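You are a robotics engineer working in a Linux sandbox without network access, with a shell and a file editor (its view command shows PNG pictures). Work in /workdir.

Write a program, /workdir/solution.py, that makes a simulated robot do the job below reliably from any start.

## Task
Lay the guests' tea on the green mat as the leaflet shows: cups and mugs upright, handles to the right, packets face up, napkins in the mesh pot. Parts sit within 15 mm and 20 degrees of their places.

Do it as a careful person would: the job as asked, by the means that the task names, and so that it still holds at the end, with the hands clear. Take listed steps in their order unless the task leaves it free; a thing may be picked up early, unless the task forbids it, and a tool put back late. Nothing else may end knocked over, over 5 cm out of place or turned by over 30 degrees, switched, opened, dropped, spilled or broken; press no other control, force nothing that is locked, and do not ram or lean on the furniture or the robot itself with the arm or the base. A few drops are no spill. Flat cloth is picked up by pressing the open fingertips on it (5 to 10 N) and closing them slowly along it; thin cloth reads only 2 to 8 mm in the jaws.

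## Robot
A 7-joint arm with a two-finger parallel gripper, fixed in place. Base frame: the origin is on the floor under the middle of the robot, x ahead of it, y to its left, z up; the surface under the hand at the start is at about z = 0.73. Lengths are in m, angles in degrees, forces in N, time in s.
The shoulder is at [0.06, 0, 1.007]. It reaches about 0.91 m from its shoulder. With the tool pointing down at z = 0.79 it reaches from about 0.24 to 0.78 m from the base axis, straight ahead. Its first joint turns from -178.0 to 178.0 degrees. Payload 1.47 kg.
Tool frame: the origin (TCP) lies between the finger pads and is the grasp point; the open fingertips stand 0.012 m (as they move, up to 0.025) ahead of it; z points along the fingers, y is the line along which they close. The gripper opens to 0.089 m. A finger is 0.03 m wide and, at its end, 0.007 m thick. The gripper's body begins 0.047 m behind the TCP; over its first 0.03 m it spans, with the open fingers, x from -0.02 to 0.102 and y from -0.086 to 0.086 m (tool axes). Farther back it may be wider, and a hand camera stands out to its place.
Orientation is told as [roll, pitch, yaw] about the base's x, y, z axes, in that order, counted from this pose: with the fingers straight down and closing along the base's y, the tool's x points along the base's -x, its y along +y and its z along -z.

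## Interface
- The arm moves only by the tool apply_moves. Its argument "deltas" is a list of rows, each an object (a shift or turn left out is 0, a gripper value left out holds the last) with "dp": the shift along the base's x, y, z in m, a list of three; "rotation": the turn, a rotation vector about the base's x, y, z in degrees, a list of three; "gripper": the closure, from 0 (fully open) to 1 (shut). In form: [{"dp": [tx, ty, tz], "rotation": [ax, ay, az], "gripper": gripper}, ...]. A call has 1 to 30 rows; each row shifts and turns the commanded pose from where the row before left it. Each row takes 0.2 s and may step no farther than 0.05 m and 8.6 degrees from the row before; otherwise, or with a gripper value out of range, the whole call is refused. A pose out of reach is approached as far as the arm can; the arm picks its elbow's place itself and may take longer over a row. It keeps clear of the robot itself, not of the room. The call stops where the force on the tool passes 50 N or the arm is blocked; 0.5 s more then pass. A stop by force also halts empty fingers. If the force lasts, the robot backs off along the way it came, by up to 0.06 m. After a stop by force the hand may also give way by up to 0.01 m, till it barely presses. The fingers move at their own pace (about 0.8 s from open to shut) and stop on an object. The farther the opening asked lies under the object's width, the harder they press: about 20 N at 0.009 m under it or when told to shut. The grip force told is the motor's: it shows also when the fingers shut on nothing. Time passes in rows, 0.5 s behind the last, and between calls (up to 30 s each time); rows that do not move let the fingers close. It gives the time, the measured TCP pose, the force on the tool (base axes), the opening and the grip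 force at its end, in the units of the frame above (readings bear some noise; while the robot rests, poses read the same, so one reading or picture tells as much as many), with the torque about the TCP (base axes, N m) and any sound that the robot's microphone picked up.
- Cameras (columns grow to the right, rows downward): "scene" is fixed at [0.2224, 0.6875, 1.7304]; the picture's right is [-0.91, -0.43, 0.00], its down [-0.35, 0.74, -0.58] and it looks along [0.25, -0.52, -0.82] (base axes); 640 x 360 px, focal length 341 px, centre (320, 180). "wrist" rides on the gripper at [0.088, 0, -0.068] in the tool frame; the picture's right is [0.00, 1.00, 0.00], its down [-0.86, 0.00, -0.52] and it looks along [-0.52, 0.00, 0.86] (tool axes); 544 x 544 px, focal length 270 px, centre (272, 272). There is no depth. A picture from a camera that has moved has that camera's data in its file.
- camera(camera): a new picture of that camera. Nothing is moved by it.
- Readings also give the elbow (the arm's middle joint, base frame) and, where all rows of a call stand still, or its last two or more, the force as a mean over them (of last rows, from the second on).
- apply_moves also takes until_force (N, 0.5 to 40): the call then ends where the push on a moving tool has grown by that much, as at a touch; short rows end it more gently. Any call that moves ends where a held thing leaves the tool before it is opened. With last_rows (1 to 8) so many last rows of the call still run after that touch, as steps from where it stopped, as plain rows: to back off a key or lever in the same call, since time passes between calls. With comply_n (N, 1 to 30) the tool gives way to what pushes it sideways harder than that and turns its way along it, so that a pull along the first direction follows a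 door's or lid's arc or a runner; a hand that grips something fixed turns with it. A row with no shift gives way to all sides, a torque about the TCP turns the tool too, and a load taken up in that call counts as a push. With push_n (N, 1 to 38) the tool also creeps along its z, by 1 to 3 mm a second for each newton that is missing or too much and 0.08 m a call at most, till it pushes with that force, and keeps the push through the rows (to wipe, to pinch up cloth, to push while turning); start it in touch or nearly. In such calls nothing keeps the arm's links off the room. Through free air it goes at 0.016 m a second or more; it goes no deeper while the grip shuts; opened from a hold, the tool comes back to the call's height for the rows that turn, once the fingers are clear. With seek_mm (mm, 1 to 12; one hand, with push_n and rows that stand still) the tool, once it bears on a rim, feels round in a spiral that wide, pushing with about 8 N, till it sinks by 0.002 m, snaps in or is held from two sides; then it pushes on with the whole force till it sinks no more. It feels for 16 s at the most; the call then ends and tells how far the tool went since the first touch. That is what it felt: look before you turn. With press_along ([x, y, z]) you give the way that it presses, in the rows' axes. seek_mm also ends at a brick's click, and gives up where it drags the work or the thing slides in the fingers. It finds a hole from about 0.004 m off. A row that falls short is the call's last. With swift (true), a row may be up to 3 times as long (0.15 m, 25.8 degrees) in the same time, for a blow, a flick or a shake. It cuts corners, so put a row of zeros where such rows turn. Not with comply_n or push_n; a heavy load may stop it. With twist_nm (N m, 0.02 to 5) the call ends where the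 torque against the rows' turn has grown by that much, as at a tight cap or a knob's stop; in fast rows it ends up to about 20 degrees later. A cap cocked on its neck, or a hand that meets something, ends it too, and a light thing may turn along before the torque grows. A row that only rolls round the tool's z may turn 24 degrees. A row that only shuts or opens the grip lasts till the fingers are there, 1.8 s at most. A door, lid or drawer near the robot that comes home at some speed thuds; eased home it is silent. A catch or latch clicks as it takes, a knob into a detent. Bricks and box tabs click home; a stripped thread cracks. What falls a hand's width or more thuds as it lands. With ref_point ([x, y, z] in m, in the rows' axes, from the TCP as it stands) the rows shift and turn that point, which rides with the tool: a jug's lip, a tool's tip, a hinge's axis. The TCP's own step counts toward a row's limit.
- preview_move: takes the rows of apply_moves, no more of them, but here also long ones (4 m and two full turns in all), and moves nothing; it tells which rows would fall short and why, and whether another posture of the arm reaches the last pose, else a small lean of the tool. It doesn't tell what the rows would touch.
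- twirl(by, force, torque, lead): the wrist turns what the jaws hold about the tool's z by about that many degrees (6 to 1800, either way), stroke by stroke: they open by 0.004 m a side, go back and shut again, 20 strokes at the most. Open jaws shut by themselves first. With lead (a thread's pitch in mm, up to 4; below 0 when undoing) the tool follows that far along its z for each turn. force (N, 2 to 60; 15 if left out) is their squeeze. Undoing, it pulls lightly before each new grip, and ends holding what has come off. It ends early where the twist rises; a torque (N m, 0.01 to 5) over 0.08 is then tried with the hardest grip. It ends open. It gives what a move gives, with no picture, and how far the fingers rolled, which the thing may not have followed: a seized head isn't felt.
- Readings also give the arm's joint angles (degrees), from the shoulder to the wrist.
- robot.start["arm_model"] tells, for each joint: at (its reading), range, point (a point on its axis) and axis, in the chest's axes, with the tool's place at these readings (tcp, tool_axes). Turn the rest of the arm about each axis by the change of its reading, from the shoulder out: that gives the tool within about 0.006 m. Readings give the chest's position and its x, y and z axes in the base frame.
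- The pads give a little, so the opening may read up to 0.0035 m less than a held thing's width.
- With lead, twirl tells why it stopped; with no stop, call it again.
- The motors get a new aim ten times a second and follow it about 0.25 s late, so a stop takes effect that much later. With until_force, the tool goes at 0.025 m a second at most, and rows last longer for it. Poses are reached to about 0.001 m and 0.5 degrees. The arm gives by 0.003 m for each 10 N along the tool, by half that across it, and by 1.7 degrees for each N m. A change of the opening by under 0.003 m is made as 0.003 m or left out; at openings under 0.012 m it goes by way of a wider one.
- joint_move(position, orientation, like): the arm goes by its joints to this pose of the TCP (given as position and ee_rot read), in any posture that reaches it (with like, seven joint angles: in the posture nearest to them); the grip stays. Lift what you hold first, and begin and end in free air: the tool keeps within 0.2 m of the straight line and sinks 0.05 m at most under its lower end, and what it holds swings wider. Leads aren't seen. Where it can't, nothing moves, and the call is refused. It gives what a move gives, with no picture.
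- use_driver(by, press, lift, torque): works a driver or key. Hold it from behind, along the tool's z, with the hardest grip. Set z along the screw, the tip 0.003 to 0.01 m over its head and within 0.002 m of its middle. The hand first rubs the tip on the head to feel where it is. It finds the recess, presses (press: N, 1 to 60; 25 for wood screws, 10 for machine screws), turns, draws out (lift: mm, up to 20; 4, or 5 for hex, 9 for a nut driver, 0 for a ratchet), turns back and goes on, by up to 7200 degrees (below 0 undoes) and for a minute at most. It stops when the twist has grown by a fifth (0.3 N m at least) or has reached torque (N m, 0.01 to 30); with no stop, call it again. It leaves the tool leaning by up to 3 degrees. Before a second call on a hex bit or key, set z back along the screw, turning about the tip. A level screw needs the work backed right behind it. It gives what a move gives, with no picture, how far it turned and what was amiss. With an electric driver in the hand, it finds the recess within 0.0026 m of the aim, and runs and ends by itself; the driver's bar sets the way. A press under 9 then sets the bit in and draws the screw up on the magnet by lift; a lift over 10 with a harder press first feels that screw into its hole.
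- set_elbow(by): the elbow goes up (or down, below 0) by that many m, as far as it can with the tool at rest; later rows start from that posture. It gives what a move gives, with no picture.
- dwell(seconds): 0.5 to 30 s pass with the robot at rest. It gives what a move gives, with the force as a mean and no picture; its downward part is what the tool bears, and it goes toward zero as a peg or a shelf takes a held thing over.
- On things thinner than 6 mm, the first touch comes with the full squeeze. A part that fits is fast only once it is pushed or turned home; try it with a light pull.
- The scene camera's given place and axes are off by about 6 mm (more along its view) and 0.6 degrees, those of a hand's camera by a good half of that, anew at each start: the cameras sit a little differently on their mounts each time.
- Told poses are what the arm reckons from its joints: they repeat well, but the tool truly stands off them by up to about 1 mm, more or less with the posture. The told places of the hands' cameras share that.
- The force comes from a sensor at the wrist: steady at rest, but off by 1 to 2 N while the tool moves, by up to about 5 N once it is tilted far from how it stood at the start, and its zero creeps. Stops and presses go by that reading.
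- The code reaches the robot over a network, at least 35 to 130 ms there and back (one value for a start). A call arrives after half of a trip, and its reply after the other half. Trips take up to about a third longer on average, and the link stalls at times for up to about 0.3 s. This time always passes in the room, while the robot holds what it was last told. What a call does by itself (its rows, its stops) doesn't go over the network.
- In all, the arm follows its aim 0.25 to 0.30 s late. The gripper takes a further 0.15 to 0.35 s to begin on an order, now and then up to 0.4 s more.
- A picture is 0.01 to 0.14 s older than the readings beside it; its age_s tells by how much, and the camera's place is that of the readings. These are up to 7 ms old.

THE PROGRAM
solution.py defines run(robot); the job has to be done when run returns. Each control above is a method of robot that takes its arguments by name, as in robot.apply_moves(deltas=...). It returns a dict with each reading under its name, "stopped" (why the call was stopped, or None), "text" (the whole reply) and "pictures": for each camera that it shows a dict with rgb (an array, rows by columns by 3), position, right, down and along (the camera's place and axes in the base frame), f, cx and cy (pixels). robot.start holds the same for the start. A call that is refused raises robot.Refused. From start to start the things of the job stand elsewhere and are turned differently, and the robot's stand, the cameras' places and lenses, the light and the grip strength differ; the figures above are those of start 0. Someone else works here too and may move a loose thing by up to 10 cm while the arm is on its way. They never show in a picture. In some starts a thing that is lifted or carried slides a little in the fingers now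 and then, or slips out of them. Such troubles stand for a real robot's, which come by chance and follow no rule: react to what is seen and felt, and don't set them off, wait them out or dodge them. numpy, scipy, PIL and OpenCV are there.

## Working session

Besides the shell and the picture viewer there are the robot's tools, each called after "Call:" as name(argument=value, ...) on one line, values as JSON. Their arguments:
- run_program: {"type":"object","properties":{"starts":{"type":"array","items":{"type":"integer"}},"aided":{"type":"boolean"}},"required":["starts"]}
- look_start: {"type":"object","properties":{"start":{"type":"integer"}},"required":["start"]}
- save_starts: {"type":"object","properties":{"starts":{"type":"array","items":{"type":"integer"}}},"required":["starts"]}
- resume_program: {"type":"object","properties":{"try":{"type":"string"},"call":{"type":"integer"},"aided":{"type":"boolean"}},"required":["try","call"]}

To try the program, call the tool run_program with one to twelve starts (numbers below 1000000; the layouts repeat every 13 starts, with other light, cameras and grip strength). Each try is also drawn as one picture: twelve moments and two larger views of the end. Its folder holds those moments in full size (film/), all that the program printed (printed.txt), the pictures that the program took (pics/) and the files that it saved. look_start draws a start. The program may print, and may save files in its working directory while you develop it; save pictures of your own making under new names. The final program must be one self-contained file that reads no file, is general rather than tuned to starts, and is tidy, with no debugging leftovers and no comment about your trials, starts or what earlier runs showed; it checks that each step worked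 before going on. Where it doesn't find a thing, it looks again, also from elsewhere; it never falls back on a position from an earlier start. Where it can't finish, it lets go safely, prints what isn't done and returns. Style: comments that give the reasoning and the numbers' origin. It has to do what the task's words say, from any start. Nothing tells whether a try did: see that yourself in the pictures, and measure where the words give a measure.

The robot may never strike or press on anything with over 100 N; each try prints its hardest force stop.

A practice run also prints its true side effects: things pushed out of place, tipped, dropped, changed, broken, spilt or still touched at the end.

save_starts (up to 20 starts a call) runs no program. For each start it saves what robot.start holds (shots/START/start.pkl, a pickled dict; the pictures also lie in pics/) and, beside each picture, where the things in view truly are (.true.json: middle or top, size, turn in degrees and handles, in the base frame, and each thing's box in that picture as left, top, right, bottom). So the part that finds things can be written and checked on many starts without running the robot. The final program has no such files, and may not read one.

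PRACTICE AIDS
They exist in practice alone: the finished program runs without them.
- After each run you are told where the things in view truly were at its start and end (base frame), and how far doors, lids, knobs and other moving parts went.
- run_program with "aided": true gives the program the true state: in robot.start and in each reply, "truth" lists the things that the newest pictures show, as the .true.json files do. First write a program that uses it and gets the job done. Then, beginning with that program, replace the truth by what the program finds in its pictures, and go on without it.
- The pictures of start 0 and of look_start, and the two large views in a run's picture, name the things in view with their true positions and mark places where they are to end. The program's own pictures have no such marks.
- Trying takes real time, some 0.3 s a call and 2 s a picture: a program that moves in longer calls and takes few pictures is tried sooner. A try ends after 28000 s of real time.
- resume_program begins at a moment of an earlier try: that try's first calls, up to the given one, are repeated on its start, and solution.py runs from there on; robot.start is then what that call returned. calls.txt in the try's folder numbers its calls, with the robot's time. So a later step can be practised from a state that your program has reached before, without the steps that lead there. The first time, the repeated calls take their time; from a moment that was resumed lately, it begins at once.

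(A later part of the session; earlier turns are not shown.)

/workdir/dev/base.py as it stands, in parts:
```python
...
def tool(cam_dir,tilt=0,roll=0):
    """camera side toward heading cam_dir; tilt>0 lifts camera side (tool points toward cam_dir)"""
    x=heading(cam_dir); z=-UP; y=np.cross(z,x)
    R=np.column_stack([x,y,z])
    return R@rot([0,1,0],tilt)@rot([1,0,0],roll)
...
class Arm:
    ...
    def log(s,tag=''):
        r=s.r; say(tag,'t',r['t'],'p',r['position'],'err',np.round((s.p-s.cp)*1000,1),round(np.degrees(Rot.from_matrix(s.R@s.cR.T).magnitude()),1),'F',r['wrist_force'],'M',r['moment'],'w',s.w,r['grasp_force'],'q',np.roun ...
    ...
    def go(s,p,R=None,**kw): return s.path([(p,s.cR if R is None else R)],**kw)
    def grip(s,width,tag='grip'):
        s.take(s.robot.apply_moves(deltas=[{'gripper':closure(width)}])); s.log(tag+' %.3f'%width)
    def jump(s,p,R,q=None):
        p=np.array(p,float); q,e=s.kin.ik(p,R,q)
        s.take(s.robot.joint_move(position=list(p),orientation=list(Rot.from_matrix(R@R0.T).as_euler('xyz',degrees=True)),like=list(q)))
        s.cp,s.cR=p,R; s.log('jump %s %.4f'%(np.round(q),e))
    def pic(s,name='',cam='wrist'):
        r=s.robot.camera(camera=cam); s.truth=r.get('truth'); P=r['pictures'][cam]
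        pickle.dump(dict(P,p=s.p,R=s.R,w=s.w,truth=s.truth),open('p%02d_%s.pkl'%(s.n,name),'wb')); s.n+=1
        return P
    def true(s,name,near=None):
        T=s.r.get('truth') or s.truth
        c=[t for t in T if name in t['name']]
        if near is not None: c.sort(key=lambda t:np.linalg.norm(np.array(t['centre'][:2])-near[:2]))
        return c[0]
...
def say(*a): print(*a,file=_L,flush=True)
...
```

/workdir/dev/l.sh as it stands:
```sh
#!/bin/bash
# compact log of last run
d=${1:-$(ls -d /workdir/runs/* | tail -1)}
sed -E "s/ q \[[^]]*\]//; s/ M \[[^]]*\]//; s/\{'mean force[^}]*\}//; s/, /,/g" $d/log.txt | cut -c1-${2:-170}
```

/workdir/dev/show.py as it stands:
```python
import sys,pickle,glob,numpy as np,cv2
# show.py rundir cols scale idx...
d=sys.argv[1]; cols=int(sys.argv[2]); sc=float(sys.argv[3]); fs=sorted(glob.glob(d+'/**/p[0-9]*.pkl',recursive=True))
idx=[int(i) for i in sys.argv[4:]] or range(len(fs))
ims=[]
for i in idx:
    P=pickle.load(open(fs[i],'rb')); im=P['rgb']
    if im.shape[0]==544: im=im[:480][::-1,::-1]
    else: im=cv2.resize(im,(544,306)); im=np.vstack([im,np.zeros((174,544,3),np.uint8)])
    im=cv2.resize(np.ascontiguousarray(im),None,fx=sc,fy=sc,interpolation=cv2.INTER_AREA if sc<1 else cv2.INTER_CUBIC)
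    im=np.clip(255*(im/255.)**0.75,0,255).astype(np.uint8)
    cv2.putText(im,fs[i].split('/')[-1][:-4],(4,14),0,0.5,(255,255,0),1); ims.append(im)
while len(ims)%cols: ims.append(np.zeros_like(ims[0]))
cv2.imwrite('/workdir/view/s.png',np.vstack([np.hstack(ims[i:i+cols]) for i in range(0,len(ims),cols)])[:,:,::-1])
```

```bash
cd /workdir; d=$(ls -d runs/* | tail -1); dev/l.sh "" 140| sed 's/banded //; s/ err \[[^]]*\]//'; python3 dev/show.py $d 5 0.6 1 2 4 5 6 7 8 10 11 14
```

```text
jump [-33.   2.   0. 123.   0.  55. -33.] 0.0001 t 3.0 p [0.4501,-0.2502,0.9192] 0.2 F [0.0,-0.5,0.0] w 0.0887 0.0  
 t 4.5 p [0.5038,-0.2232,0.801] 0.1 F [0.2,0.1,0.4] w 0.078 0.0  
 t 6.9 p [0.5037,-0.2233,0.7546] 0.2 F [-0.3,0.2,0.1] w 0.078 0.0  
grip 0.052 t 8.8 p [0.5037,-0.2234,0.7546] 0.2 F [0.2,-0.1,0.4] w 0.0577 18.0  
    blue snack packet c[0.504,-0.223,0.741] yaw -89.0 tilt 0 z[0.73,0.752]
grip 0.045 t 10.3 p [0.5037,-0.2234,0.7546] 0.2 F [0.2,0.4,0.3] w 0.0577 22.3  
    blue snack packet c[0.504,-0.223,0.741] yaw -89.0 tilt 0 z[0.73,0.752]
 t 11.3 p [0.5041,-0.2227,0.7849] 0.0 F [-0.4,0.2,-0.7] w 0.0577 22.5  
 t 12.9 p [0.5066,-0.0408,0.785] 0.1 F [0.0,-0.1,-0.4] w 0.0577 22.7  
 t 14.9 p [0.507,-0.0398,0.7584] 0.1 F [-0.5,0.0,0.5] w 0.0577 22.8 stopped in row 1: the force on the tool changed by as 
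grip 0.070 t 16.1 p [0.507,-0.0398,0.7584] 0.0 F [0.2,0.0,0.0] w 0.0696 0.0  
    blue snack packet c[0.507,-0.04,0.745] yaw -90.0 tilt 0 z[0.734,0.756]
 t 17.5 p [0.5065,-0.0406,0.8591] 0.1 F [0.0,-0.2,0.4] w 0.0696 0.0  
 t 19.7 p [0.3893,0.1799,0.8801] 0.0 F [0.0,-0.2,0.2] w 0.0696 0.0  
 t 22.6 p [0.3903,0.1832,0.7761] 0.5 F [0.2,-0.2,0.2] w 0.0249 0.1  
 t 24.5 p [0.3903,0.1831,0.7592] 0.6 F [-0.2,0.0,0.6] w 0.0249 0.0 stopped in row 6: the force on the tool changed by as m
    brass spoon c[0.39,0.183,0.737] yaw 85.0 tilt 0 z[0.734,0.74]
 t 25.2 p [0.3902,0.1829,0.7603] 0.0 F [0.1,0.2,-0.1] w 0.0249 0.1  
grip 0.000 t 26.6 p [0.3902,0.1829,0.7601] 0.5 F [0.3,-0.1,0.1] w 0.0072 22.8  
    brass spoon c[0.39,0.183,0.737] yaw 85.0 tilt 0 z[0.734,0.741]
 t 27.5 p [0.3899,0.1829,0.7899] 0.5 F [-0.2,-0.1,-0.1] w 0.0072 22.6  
    brass spoon c[0.39,0.183,0.767] yaw 85.0 tilt 0 z[0.764,0.771]
 t 30.3 p [0.3491,0.099,0.7901] 0.6 F [0.1,-0.3,-0.1] w 0.0072 22.7  
    brass spoon c[0.349,0.099,0.767] yaw 0.0 tilt 1 z[0.764,0.771]
 t 32.5 p [0.3494,0.0994,0.7599] 0.7 F [0.2,-0.1,0.3] w 0.0072 22.6 stopped in row 1: the force on the tool changed by 
grip 0.020 t 33.7 p [0.3493,0.0994,0.7598] 0.1 F [0.0,-0.4,-0.1] w 0.02 0.0  
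    brass spoon c[0.349,0.099,0.737] yaw 0.0 tilt 0 z[0.734,0.74]
 t 35.1 p [0.3487,0.0996,0.9091] 0.1 F [0.1,0.0,-0.1] w 0.02 0.0  
 t 38.2 p [0.5505,0.3105,0.9307] 0.5 F [0.3,-0.3,0.5] w 0.0887 0.1  
 t 39.4 p [0.5792,0.3096,0.8599] 0.6 F [0.0,-0.2,0.0] w 0.0887 0.0  
 t 42.3 p [0.5786,0.3095,0.803] 0.6 F [0.3,-0.3,0.2] w 0.0887 0.2  
grip 0.060 t 43.7 p [0.5785,0.3094,0.803] 0.6 F [-0.2,-0.1,0.6] w 0.0705 22.4  
    small mesh pot c[0.578,0.309,0.774] yaw 166.0 tilt 0 z[0.73,0.818]
 t 44.7 p [0.5787,0.3093,0.8426] 0.7 F [0.1,-0.2,-0.6] w 0.0705 23.5  
 t 47.3 p [0.3841,0.0361,0.8429] 0.6 F [0.0,0.0,-0.7] w 0.0705 22.8  
 t 49.7 p [0.3841,0.036,0.8071] 0.5 F [-0.4,0.2,0.9] w 0.0705 23.0 stopped in row 2: the force on the tool changed by a
grip 0.089 t 50.9 p [0.3841,0.036,0.8071] 0.0 F [-0.1,0.2,0.0] w 0.0887 0.0  
    small mesh pot c[0.384,0.036,0.778] yaw 166.0 tilt 0 z[0.734,0.822]
 t 52.3 p [0.384,0.0358,0.9275] 0.2 F [-0.1,-0.2,0.3] w 0.0887 0.0  
jump [-33.  27.   0.  87.   0.  66. -33.] 0.0001 t 55.1 p [0.5598,-0.3298,0.9298] 0.2 F [0.1,-0.1,-0.3] w 0.0887 0.1  
 t 59.4 p [0.6395,-0.2889,0.8284] 0.4 F [0.4,-0.3,-0.3] w 0.0696 0.1  
 t 60.8 p [0.6395,-0.29,0.8187] 0.5 F [0.4,0.0,-0.5] w 0.0696 0.1 stopped in row 1: the force on the tool changed by as
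grip 0.047 t 62.2 p [0.6393,-0.2892,0.8192] 0.5 F [0.5,-0.4,-0.2] w 0.0467 0.1  
    napkin bundle c[0.628,-0.34,0.739] yaw -13.0 tilt 90 z[0.73,0.748]
grip 0.040 t 63.4 p [0.6394,-0.2892,0.8192] 0.5 F [0.7,-0.3,-0.4] w 0.0397 0.0  
    napkin bundle c[0.628,-0.34,0.739] yaw -13.0 tilt 90 z[0.73,0.748]
 t 64.8 p [0.6395,-0.2891,0.9585] 0.4 F [0.2,-0.4,-0.7] w 0.0397 0.1  
    napkin bundle c[0.628,-0.34,0.739] yaw -13.0 tilt 90 z[0.73,0.748]
 t 68.8 p [0.402,0.0372,0.946] 0.3 F [0.0,-0.3,0.7] w 0.0397 0.0  
    napkin bundle c[0.628,-0.34,0.739] yaw -13.0 tilt 90 z[0.73,0.748]
 t 74.0 p [0.4018,0.0369,0.8421] 0.2 F [-0.1,-0.1,0.6] w 0.0397 0.2 stopped in row 3: the force on the tool changed by 
    napkin bundle c[0.628,-0.34,0.739] yaw -13.0 tilt 90 z[0.73,0.748]
grip 0.070 t 75.4 p [0.4027,0.0371,0.842] 0.0 F [-0.1,0.0,0.0] w 0.0713 0.1  
    napkin bundle c[0.628,-0.34,0.739] yaw -13.0 tilt 90 z[0.73,0.748]
 t 76.4 p [0.4378,0.0366,0.8772] 0.1 F [0.1,-0.3,-0.3] w 0.0713 0.0  
    napkin bundle c[0.628,-0.34,0.739] yaw -13.0 tilt 90 z[0.73,0.748]
    small mesh pot c[0.432,0.036,0.814] yaw 167.0 tilt 0 z[0.77,0.858]
 t 78.3 p [0.4502,0.0358,1.0001] 0.3 F [0.1,0.0,0.3] w 0.0696 0.1  
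```

View /workdir/view/s.png

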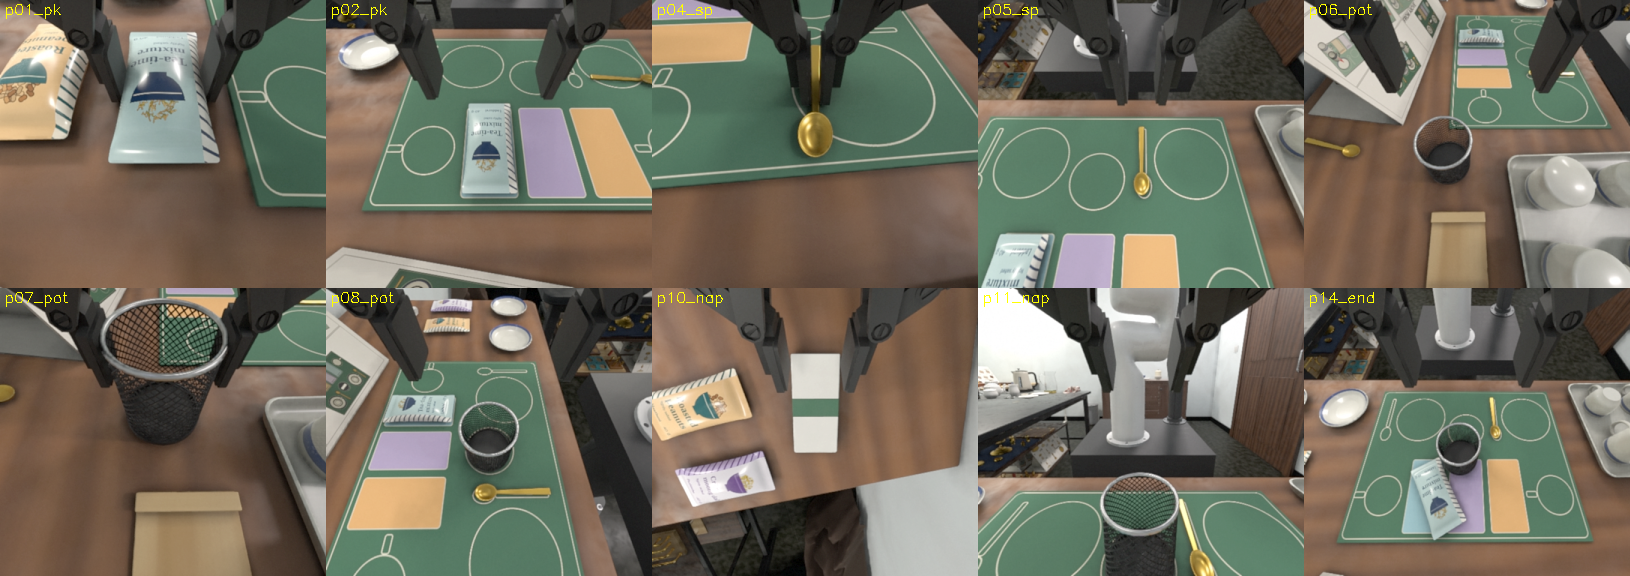

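```bash
cd /workdir; cat > dev/e5.py <<'E'
def run(robot):
    a=Arm(robot)
    S=robot.start['pictures']['scene']; c=S['position']; al=S['along']
    a.go(a.p+[0,0,0.08])
    a.jump([0.40,-0.3,1.05],tool(-40))
    p=c+al*0.52+S['down']*0.12
    say(p)
    # tool z along picture's down, so that the hand is seen side on
    z=S['down']
    for nm,x,ws in (('side',S['right'],(0.089,)),('front',-al,(0.089,0.058,0.016)),('back',al,(0.016,))):
        R=np.column_stack([x,np.cross(z,x),z]); 
        u,_,v=np.linalg.svd(R); R=u@v
        a.jump(p,R)
        for w in ws: a.grip(w); a.pic(nm,'scene')
E
cat dev/base.py dev/e5.py > solution.py
```

```text
(no output)
```

Call:
run_program(starts=[3])

```text
start 3: the program ran to its end; ended at 19 s after 15 calls; force stops 0; side effects: none; picture: runs/008_start3/film.png
truly, at the start (base frame, m): banded saucer middle [0.345, -0.268, 0.74], turned -121.0 degrees; banded cup middle [0.32, 0.4, 0.762], turned -169.0 degrees; banded mug middle [0.427, 0.408, 0.77], turned -169.0 degrees; brass spoon middle [0.666, 0.346, 0.733], turned -115.0 degrees; banded saucer middle [0.314, -0.433, 0.74], turned 41.0 degrees; banded cup middle [0.327, 0.308, 0.762], turned -178.0 degrees; banded mug middle [0.434, 0.317, 0.77], turned -178.0 degrees; brass spoon middle [0.499, 0.116, 0.737], turned -126.0 degrees; orange snack packet middle [0.506, -0.366, 0.741], turned -88.0 degrees; purple snack packet middle [0.483, -0.451, 0.741], turned -84.0 degrees; blue snack packet middle [0.499, -0.289, 0.741], turned -89.0 degrees; small mesh pot middle [0.573, 0.278, 0.774], turned -176.0 degrees; napkin bundle middle [0.662, -0.337, 0.739], turned -26.0 degrees; green tea mat middle [0.427, -0.015, 0.732], turned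 -90.0 degrees; tea setting leaflet middle [0.702, 0.003, 0.863], turned -90.0 degrees
truly, at the end (base frame, m): banded saucer middle [0.345, -0.268, 0.74], turned -121.0 degrees; banded cup middle [0.32, 0.4, 0.762], turned -169.0 degrees; banded saucer middle [0.314, -0.433, 0.74], turned 41.0 degrees; banded cup middle [0.327, 0.308, 0.762], turned -178.0 degrees; orange snack packet middle [0.506, -0.366, 0.741], turned -88.0 degrees; purple snack packet middle [0.483, -0.451, 0.741], turned -84.0 degrees; blue snack packet middle [0.499, -0.289, 0.741], turned -89.0 degrees; napkin bundle middle [0.662, -0.337, 0.739], turned -26.0 degrees
```

```bash
cd /workdir; d=$(ls -d runs/* | tail -1); dev/l.sh "" 140 | grep -v grip; cat > dev/g.py <<'E'
import sys,pickle,glob,numpy as np,cv2
fs=sorted(glob.glob(sys.argv[1]+'/p0*.pkl')); out=[]
for f in fs[:4]:
    P=pickle.load(open(f,'rb')); ax=0 if 'side' in f else 1
    a,z=np.meshgrid(np.arange(-0.13,0.13,0.0007),np.arange(-0.33,0.04,0.0007))
    X=P['p']+a[...,None]*P['R'][:,ax]+z[...,None]*P['R'][:,2]-P['position']
    d=X@P['along']; u=X@P['right']/d*P['f']+P['cx']-.5; v=X@P['down']/d*P['f']+P['cy']-.5
    im=cv2.remap(P['rgb'],u.astype('f4'),v.astype('f4'),cv2.INTER_CUBIC); im=(255*(im/255.)**0.6).astype('u1')
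    for k in np.arange(-0.12,0.121,0.04): x=int((k+0.13)/0.0007); im[::4,x]=(255,0,0)
    for k in np.arange(-0.32,0.04,0.04): y=int((k+0.33)/0.0007); im[y,::4]=(255,0,0); cv2.putText(im,'%.2f'%k,(0,y),0,0.4,(255,255,0))
    out.append(im)
cv2.imwrite('view/s.png',np.hstack(out)[:,:,::-1])
E
python3 dev/g.py $d
```

```text
 t 1.2 p [0.4578,-0.0679,1.0817] err [-0.3  0.5  0.1] 0.1 F [-0.2,0.0,-0.2] w 0.0888 0.1  
jump [-41.  -5.   0. 109.   0.  76.  -1.] 0.0000 t 4.7 p [0.3998,-0.2997,1.0498] err [-0.2  0.3 -0.2] 0.3 F [0.0,0.1,0.0] w 0.0888 0.1  
[ 0.20894  -0.526904  0.977264]
jump [-67.   1.   1. 123. -48.  40.  -5.] 0.0000 t 6.6 p [0.2087,-0.527,0.9771] err [-0.2 -0.1 -0.2] 0.3 F [-0.2,-0.1,-0.4] w 0.0888 0.0  
jump [-67.   1.   1. 123. -48.  40.  85.] 0.0000 t 10.1 p [0.2085,-0.527,0.977] err [-0.4 -0.1 -0.3] 0.2 F [-0.3,-0.2,-0.1] w 0.0888 0.1  
jump [-67.   1.   1. 123. -48.  40. -95.] 0.0000 t 18.5 p [0.2088,-0.5267,0.9776] err [-0.1  0.2  0.3] 0.3 F [-0.2,-0.3,-0.2] w 0.016 0.0  
```

View /workdir/view/s.png

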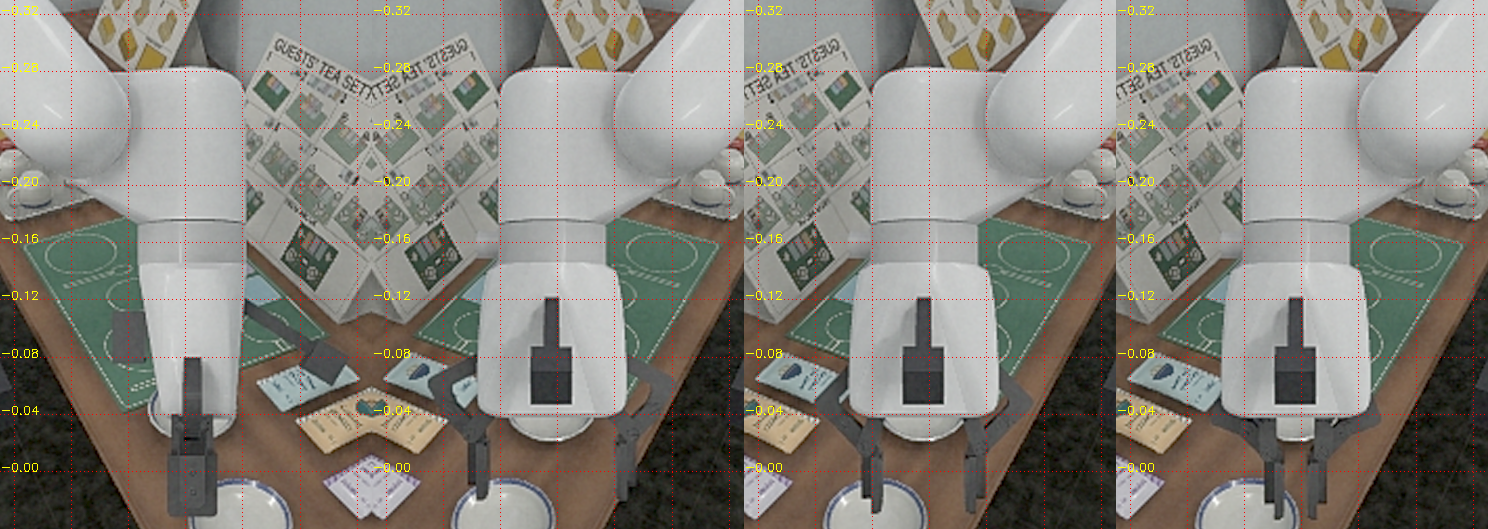

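```bash
cd /workdir; cat > dev/m.py <<'E'
import json,numpy as np,cv2,pickle
def ortho(P,c,us,vs,z):
    u,v=np.meshgrid(us,vs,indexing='ij')
    X=np.stack([c[0]+u,c[1]+v,z+0*u],-1)-P['position']
    d=X@np.array(P['along']); x=X@np.array(P['right'])/d*P['f']+P['cx']-.5; y=X@np.array(P['down'])/d*P['f']+P['cy']-.5
    return cv2.remap(P['rgb'],x.astype('f4'),y.astype('f4'),cv2.INTER_CUBIC)
P=pickle.load(open('runs/007_start1/p02_pk.pkl','rb'))
P=pickle.load(open('runs/004_start1/p00_top.pkl','rb'))
Q=json.load(open('runs/003_start1/pics/014_wrist.json')); Q['rgb']=cv2.imread('runs/003_start1/pics/014_wrist.png')[:,:,::-1].copy()
us=np.arange(0.18,-0.18,-0.0005); vs=np.arange(0.23,-0.23,-0.0005); out=[]
for p in (Q,P):
    im=ortho(p,(0.427,0.035),us,vs,0.734)
    for k in np.arange(-0.2,0.21,0.05):
        x=int(round((0.23-k)/0.0005)); im[::6,x]=(255,0,0); cv2.putText(im,'%.2f'%k,(x,12),0,0.4,(255,255,0))
    for k in np.arange(-0.15,0.16,0.05):
        y=int(round((0.18-k)/0.0005)); im[y,::6]=(255,0,0); cv2.putText(im,'%.2f'%k,(0,y),0,0.4,(255,255,0))
    out.append(im)
cv2.imwrite('view/s.png',np.hstack(out)[:,:,::-1])
E
python3 dev/m.py
```

```text
(no output)
```

View /workdir/view/s.png

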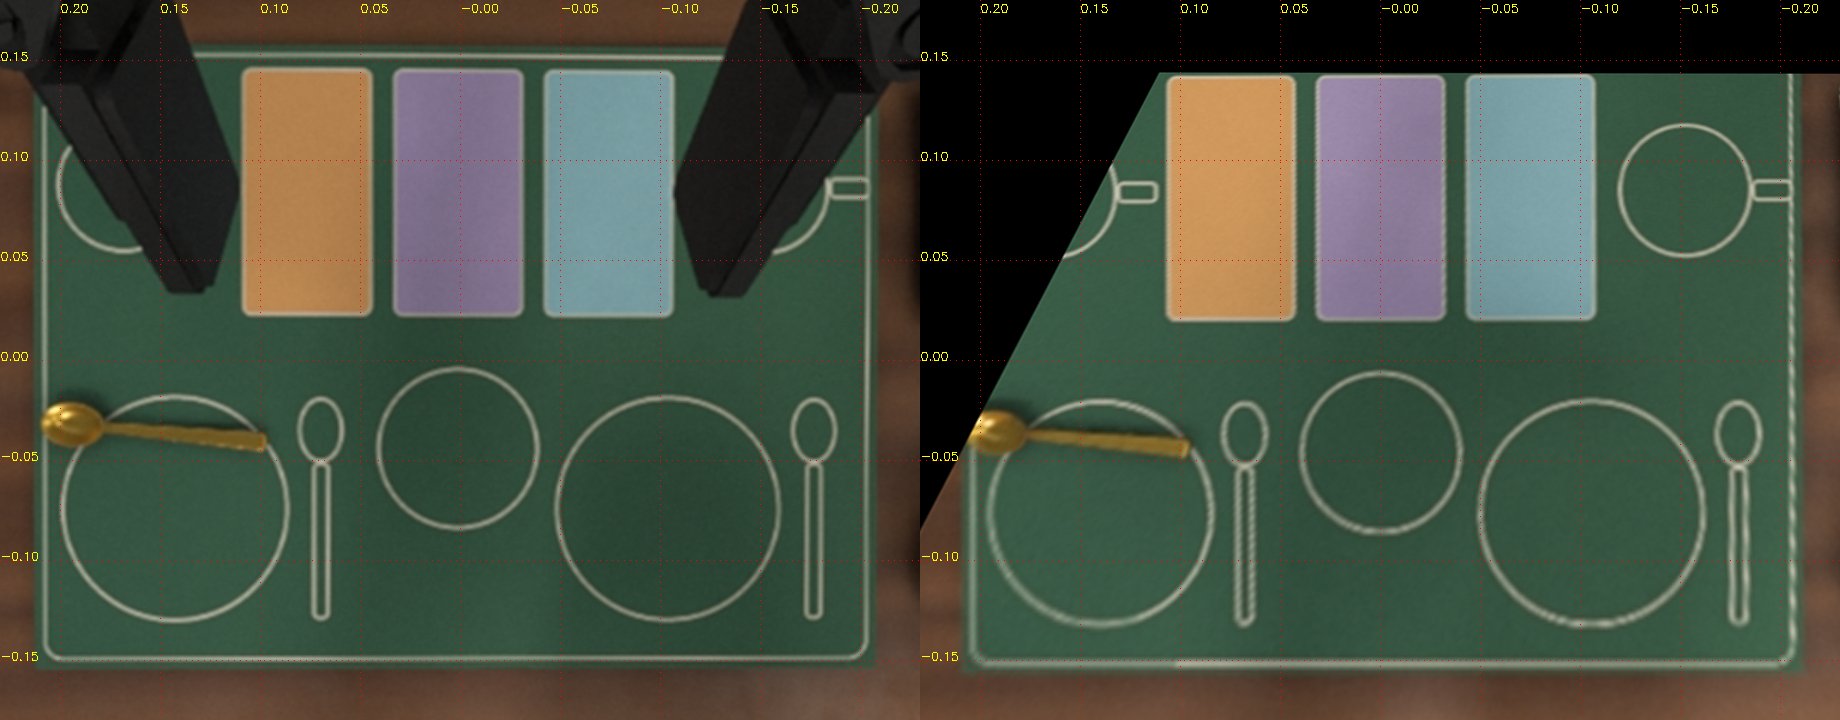

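Call:
save_starts(starts=[13,14,15,16,17,18,19,20,21,22,23,24,25,26,27,28,29,30,31,32])

```text
shots/13: start.pkl, pics/000_scene.true.json, pics/000_wrist.true.json
shots/14: start.pkl, pics/000_scene.true.json, pics/000_wrist.true.json
shots/15: start.pkl, pics/000_scene.true.json, pics/000_wrist.true.json
shots/16: start.pkl, pics/000_scene.true.json, pics/000_wrist.true.json
shots/17: start.pkl, pics/000_scene.true.json, pics/000_wrist.true.json
shots/18: start.pkl, pics/000_scene.true.json, pics/000_wrist.true.json
shots/19: start.pkl, pics/000_scene.true.json, pics/000_wrist.true.json
shots/20: start.pkl, pics/000_scene.true.json, pics/000_wrist.true.json
shots/21: start.pkl, pics/000_scene.true.json, pics/000_wrist.true.json
shots/22: start.pkl, pics/000_scene.true.json, pics/000_wrist.true.json
shots/23: start.pkl, pics/000_scene.true.json, pics/000_wrist.true.json
shots/24: start.pkl, pics/000_scene.true.json, pics/000_wrist.true.json
shots/25: start.pkl, pics/000_scene.true.json, pics/000_wrist.true.json
shots/26: start.pkl, pics/000_scene.true.json, pics/000_wrist.true.json
shots/27: start.pkl, pics/000_scene.true.json, pics/000_wrist.true.json
shots/28: start.pkl, pics/000_scene.true.json, pics/000_wrist.true.json
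shots/29: start.pkl, pics/000_scene.true.json, pics/000_wrist.true.json
shots/30: start.pkl, pics/000_scene.true.json, pics/000_wrist.true.json
shots/31: start.pkl, pics/000_scene.true.json, pics/000_wrist.true.json
shots/32: start.pkl, pics/000_scene.true.json, pics/000_wrist.true.json
```

```bash
cd /workdir; cat > dev/vis0.py <<'E'
def find_mat_rough(P,z=0.734):
    res=0.005
    xs=np.arange(-0.7,1.2,res); ys=np.arange(-1.1,1.1,res)
    u,v=np.meshgrid(xs,ys,indexing='ij')
    X=np.stack([u,v,z+0*u],-1)-P['position']
    d=X@np.array(P['along']); d=np.where(d>0.01,d,np.nan)
    x=np.nan_to_num(X@np.array(P['right'])/d*P['f']+P['cx']-.5,nan=-9); y=np.nan_to_num(X@np.array(P['down'])/d*P['f']+P['cy']-.5,nan=-9)
    im=np.log(cv2.remap(cv2.GaussianBlur(P['rgb'].astype('f4'),(0,0),0.8),x.astype('f4'),y.astype('f4'),cv2.INTER_LINEAR)+12)
    g=np.clip((im[...,1]-np.maximum(im[...,0],im[...,2])*0.5-0.5*im[...,0]-0.05)/0.15,0,1)*(im[...,1]>im[...,2])
    best=(-1e9,)
    k=np.arange(-60,61)*res; a,b=np.meshgrid(k,k,indexing='ij')
    for yaw in range(-180,180,3):
        c,s=np.cos(np.radians(yaw)),np.sin(np.radians(yaw)); U=abs(a*c+b*s); V=abs(-a*s+b*c); Us=a*c+b*s
        T=np.where((U<0.155)&(V<0.21),1.,np.where((U<0.18)&(V<0.235),-1,0)); T[(abs(Us-0.082)<0.061)&(V<0.107)]=-1
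        r=cv2.filter2D(g.astype('f4'),-1,(T/(T>0).sum()).astype('f4')); i=np.unravel_index(r.argmax(),r.shape)
        if r[i]>best[0]: best=(r[i],xs[i[0]],ys[i[1]],yaw)
    return best
E
cat > dev/t0.py <<'E'
import numpy as np,cv2,pickle,json,time
exec(open('dev/vis0.py').read())
for i in range(33):
    s=pickle.load(open(f'shots/{i}/start.pkl','rb')); T=json.load(open(f'shots/{i}/pics/000_scene.true.json'))['things']
    m=[t for t in T if 'mat' in t['name']]; t0=time.time()
    print(i,np.round(find_mat_rough(s['pictures']['scene']),3),m and (m[0]['centre'],m[0]['yaw']),[t['centre'][:2] for t in T if 'spoon' in t['name'] and 'brass' in t['name']],np.round(s['pictures']['scene']['position'],2),round(time.time()-t0,1))
E
python3 dev/t0.py
```

```text
0 [0.912 0.485 0.085 0.   ] [] [[0.465, 0.272], [0.659, 0.597]] [0.22 0.69 1.73] 0.6
1 [0.922 0.42  0.02  0.   ] ([0.427, 0.035, 0.732], -90.0) [[0.784, 0.28], [0.39, 0.183]] [0.19 1.01 1.75] 0.6
2 [0.912 0.425 0.09  0.   ] ([0.427, 0.085, 0.732], -90.0) [[0.528, 0.197]] [-0.02 -0.71  1.43] 0.6
3 [ 0.901  0.43  -0.03   0.   ] ([0.427, -0.015, 0.732], -90.0) [[0.666, 0.346], [0.499, 0.116]] [ 0.05 -0.83  1.39] 0.6
4 [0.908 0.425 0.13  0.   ] ([0.427, 0.135, 0.732], -90.0) [[0.475, 0.236], [0.397, 0.307]] [-0.08  0.72  1.42] 0.6
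5 [0.869 0.425 0.04  0.   ] ([0.427, 0.035, 0.732], -90.0) [[0.76, 0.398], [0.554, 0.223]] [0.25 0.7  1.66] 0.6
6 [0.919 0.53  0.1   0.   ] ([0.527, 0.085, 0.732], -90.0) [[0.448, 0.567], [0.862, 0.335]] [0.04 0.77 1.51] 0.6
7 [0.93  0.435 0.025 0.   ] ([0.427, 0.035, 0.732], -90.0) [[0.551, 0.362], [0.597, 0.518]] [0.04 0.79 1.49] 0.6
8 [0.924 0.495 0.065 0.   ] ([0.477, 0.085, 0.732], -90.0) [[0.618, 0.397], [0.68, 0.456]] [-0.17  0.96  1.67] 0.6
9 [ 0.912  0.335  0.34  45.   ] ([0.348, 0.327, 0.732], -45.0) [[0.219, 0.441]] [ 0.73 -0.77  1.57] 0.6
10 [0.93  0.42  0.025 0.   ] ([0.427, 0.035, 0.732], -90.0) [[0.512, 0.162], [0.658, 0.506]] [-0.04  0.77  2.03] 0.6
11 [ 0.908  0.42  -0.06   0.   ] ([0.427, -0.065, 0.732], -90.0) [[0.561, 0.414], [0.743, 0.285]] [0.09 1.06 1.62] 0.6
12 [ 0.924  0.435 -0.015  0.   ] ([0.427, -0.015, 0.732], -90.0) [[0.704, 0.266], [0.535, 0.129]] [0.03 0.67 1.44] 0.5
13 [0.937 0.48  0.095 0.   ] ([0.477, 0.085, 0.732], -90.0) [[0.465, 0.272], [0.66, 0.597]] [-0.01  0.87  1.41] 0.6
14 [0.89  0.415 0.035 0.   ] ([0.427, 0.035, 0.732], -90.0) [[0.784, 0.28], [0.39, 0.183]] [0.21 0.61 1.65] 0.6
15 [0.468 0.43  0.085 0.   ] ([0.427, 0.085, 0.732], -90.0) [[0.528, 0.197], [0.729, 0.415]] [0.02 0.25 2.18] 0.6
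16 [ 0.894  0.42  -0.015  0.   ] ([0.427, -0.015, 0.732], -90.0) [[0.666, 0.346], [0.499, 0.116]] [ 0.07 -0.67  1.59] 0.5
17 [0.89  0.445 0.125 3.   ] ([0.427, 0.135, 0.732], -90.0) [[0.475, 0.236], [0.397, 0.307]] [-0.04  0.75  1.42] 0.5
18 [0.432 0.425 0.025 0.   ] ([0.427, 0.035, 0.732], -90.0) [[0.76, 0.398], [0.554, 0.223]] [-0.01 -0.02  2.21] 0.5
19 [0.905 0.52  0.095 0.   ] ([0.527, 0.085, 0.732], -90.0) [[0.448, 0.567], [0.862, 0.335]] [0.19 0.87 1.5 ] 0.5
20 [0.924 0.45  0.04  0.   ] ([0.427, 0.035, 0.732], -90.0) [[0.551, 0.362], [0.597, 0.518]] [-0.23 -1.21  2.  ] 0.6
21 [0.923 0.47  0.105 0.   ] ([0.477, 0.085, 0.732], -90.0) [[0.618, 0.397], [0.68, 0.456]] [0.23 0.87 1.42] 0.6
22 [ 0.903  0.34   0.32  45.   ] ([0.348, 0.327, 0.732], -45.0) [[0.316, 0.773], [0.218, 0.441]] [ 0.84 -0.67  1.65] 0.6
23 [0.859 0.42  0.02  0.   ] ([0.427, 0.035, 0.732], -90.0) [[0.512, 0.162], [0.658, 0.506]] [-0.1   0.81  1.46] 0.6
24 [ 0.903  0.425 -0.06   0.   ] ([0.427, -0.065, 0.732], -90.0) [[0.56, 0.415], [0.743, 0.286]] [ 0.12 -0.71  1.57] 0.6
25 [ 0.921  0.425 -0.     0.   ] ([0.427, -0.015, 0.732], -90.0) [[0.704, 0.266], [0.535, 0.129]] [0.06 0.71 1.41] 0.6
26 [0.936 0.49  0.09  0.   ] [] [[0.465, 0.272], [0.659, 0.597]] [0.05 0.83 1.52] 0.6
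27 [0.931 0.415 0.045 0.   ] ([0.427, 0.035, 0.732], -90.0) [[0.784, 0.28], [0.39, 0.183]] [-0.03  0.83  1.84] 0.6
28 [0.937 0.42  0.075 0.   ] ([0.427, 0.085, 0.732], -90.0) [[0.528, 0.197], [0.729, 0.415]] [-0.36  0.83  1.67] 0.6
29 [ 0.92   0.415 -0.02   0.   ] ([0.427, -0.015, 0.732], -90.0) [[0.666, 0.346], [0.499, 0.116]] [0.1  0.71 1.5 ] 0.6
30 [0.911 0.42  0.13  0.   ] ([0.427, 0.135, 0.732], -90.0) [[0.475, 0.236], [0.397, 0.307]] [-0.06  0.63  1.52] 0.6
31 [0.919 0.43  0.035 0.   ] ([0.427, 0.035, 0.732], -90.0) [[0.76, 0.398], [0.554, 0.223]] [0.28 0.88 1.45] 0.6
32 [0.942 0.535 0.085 0.   ] ([0.527, 0.085, 0.732], -90.0) [[0.448, 0.567], [0.862, 0.335]] [0.22 0.75 1.65] 0.6
```

```bash
cd /workdir; cat > dev/m2.py <<'E'
import json,numpy as np,cv2,pickle
def load(n):
    Q=json.load(open(f'runs/003_start1/pics/{n}_wrist.json')); Q['rgb']=cv2.imread(f'runs/003_start1/pics/{n}_wrist.png')[:,:,::-1].copy(); return Q
Ps=[load('002'),pickle.load(open('runs/007_start1/p06_pot.pkl','rb')),pickle.load(open('runs/007_start1/p08_pot.pkl','rb'))]
c=np.array([0.736,0.016,0.73]); a=np.radians(-8); f=np.array([np.cos(a),np.sin(a),0]); l=np.array([-f[1],f[0],0]); up=np.array([0,0,1])
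out=[]
for P in Ps:
    im=cv2.resize(P['rgb'],None,fx=2,fy=2,interpolation=cv2.INTER_CUBIC); im=(255*(im/255.)**0.7).astype('u1')
    def pr(X):
        X=X-P['position']; d=X@np.array(P['along']); return (int(2*(X@np.array(P['right'])/d*P['f']+P['cx'])),int(2*(X@np.array(P['down'])/d*P['f']+P['cy'])))
    for s in (-.21,.21):
        for dd,z in ((-0.0965,0),(0.0965,0),(0.0,0.265),(0.025,0.265),(0.05,0.265),(0,0)):
            cv2.circle(im,pr(c+f*dd+l*s+up*z),3,(255,0,0),-1)
    out.append(cv2.resize(im[:1000][::-1,::-1],None,fx=0.55,fy=0.55,interpolation=cv2.INTER_AREA))
cv2.imwrite('view/s.png',np.hstack(out)[:,:,::-1])
E
python3 dev/m2.py
```

```text
(no output)
```

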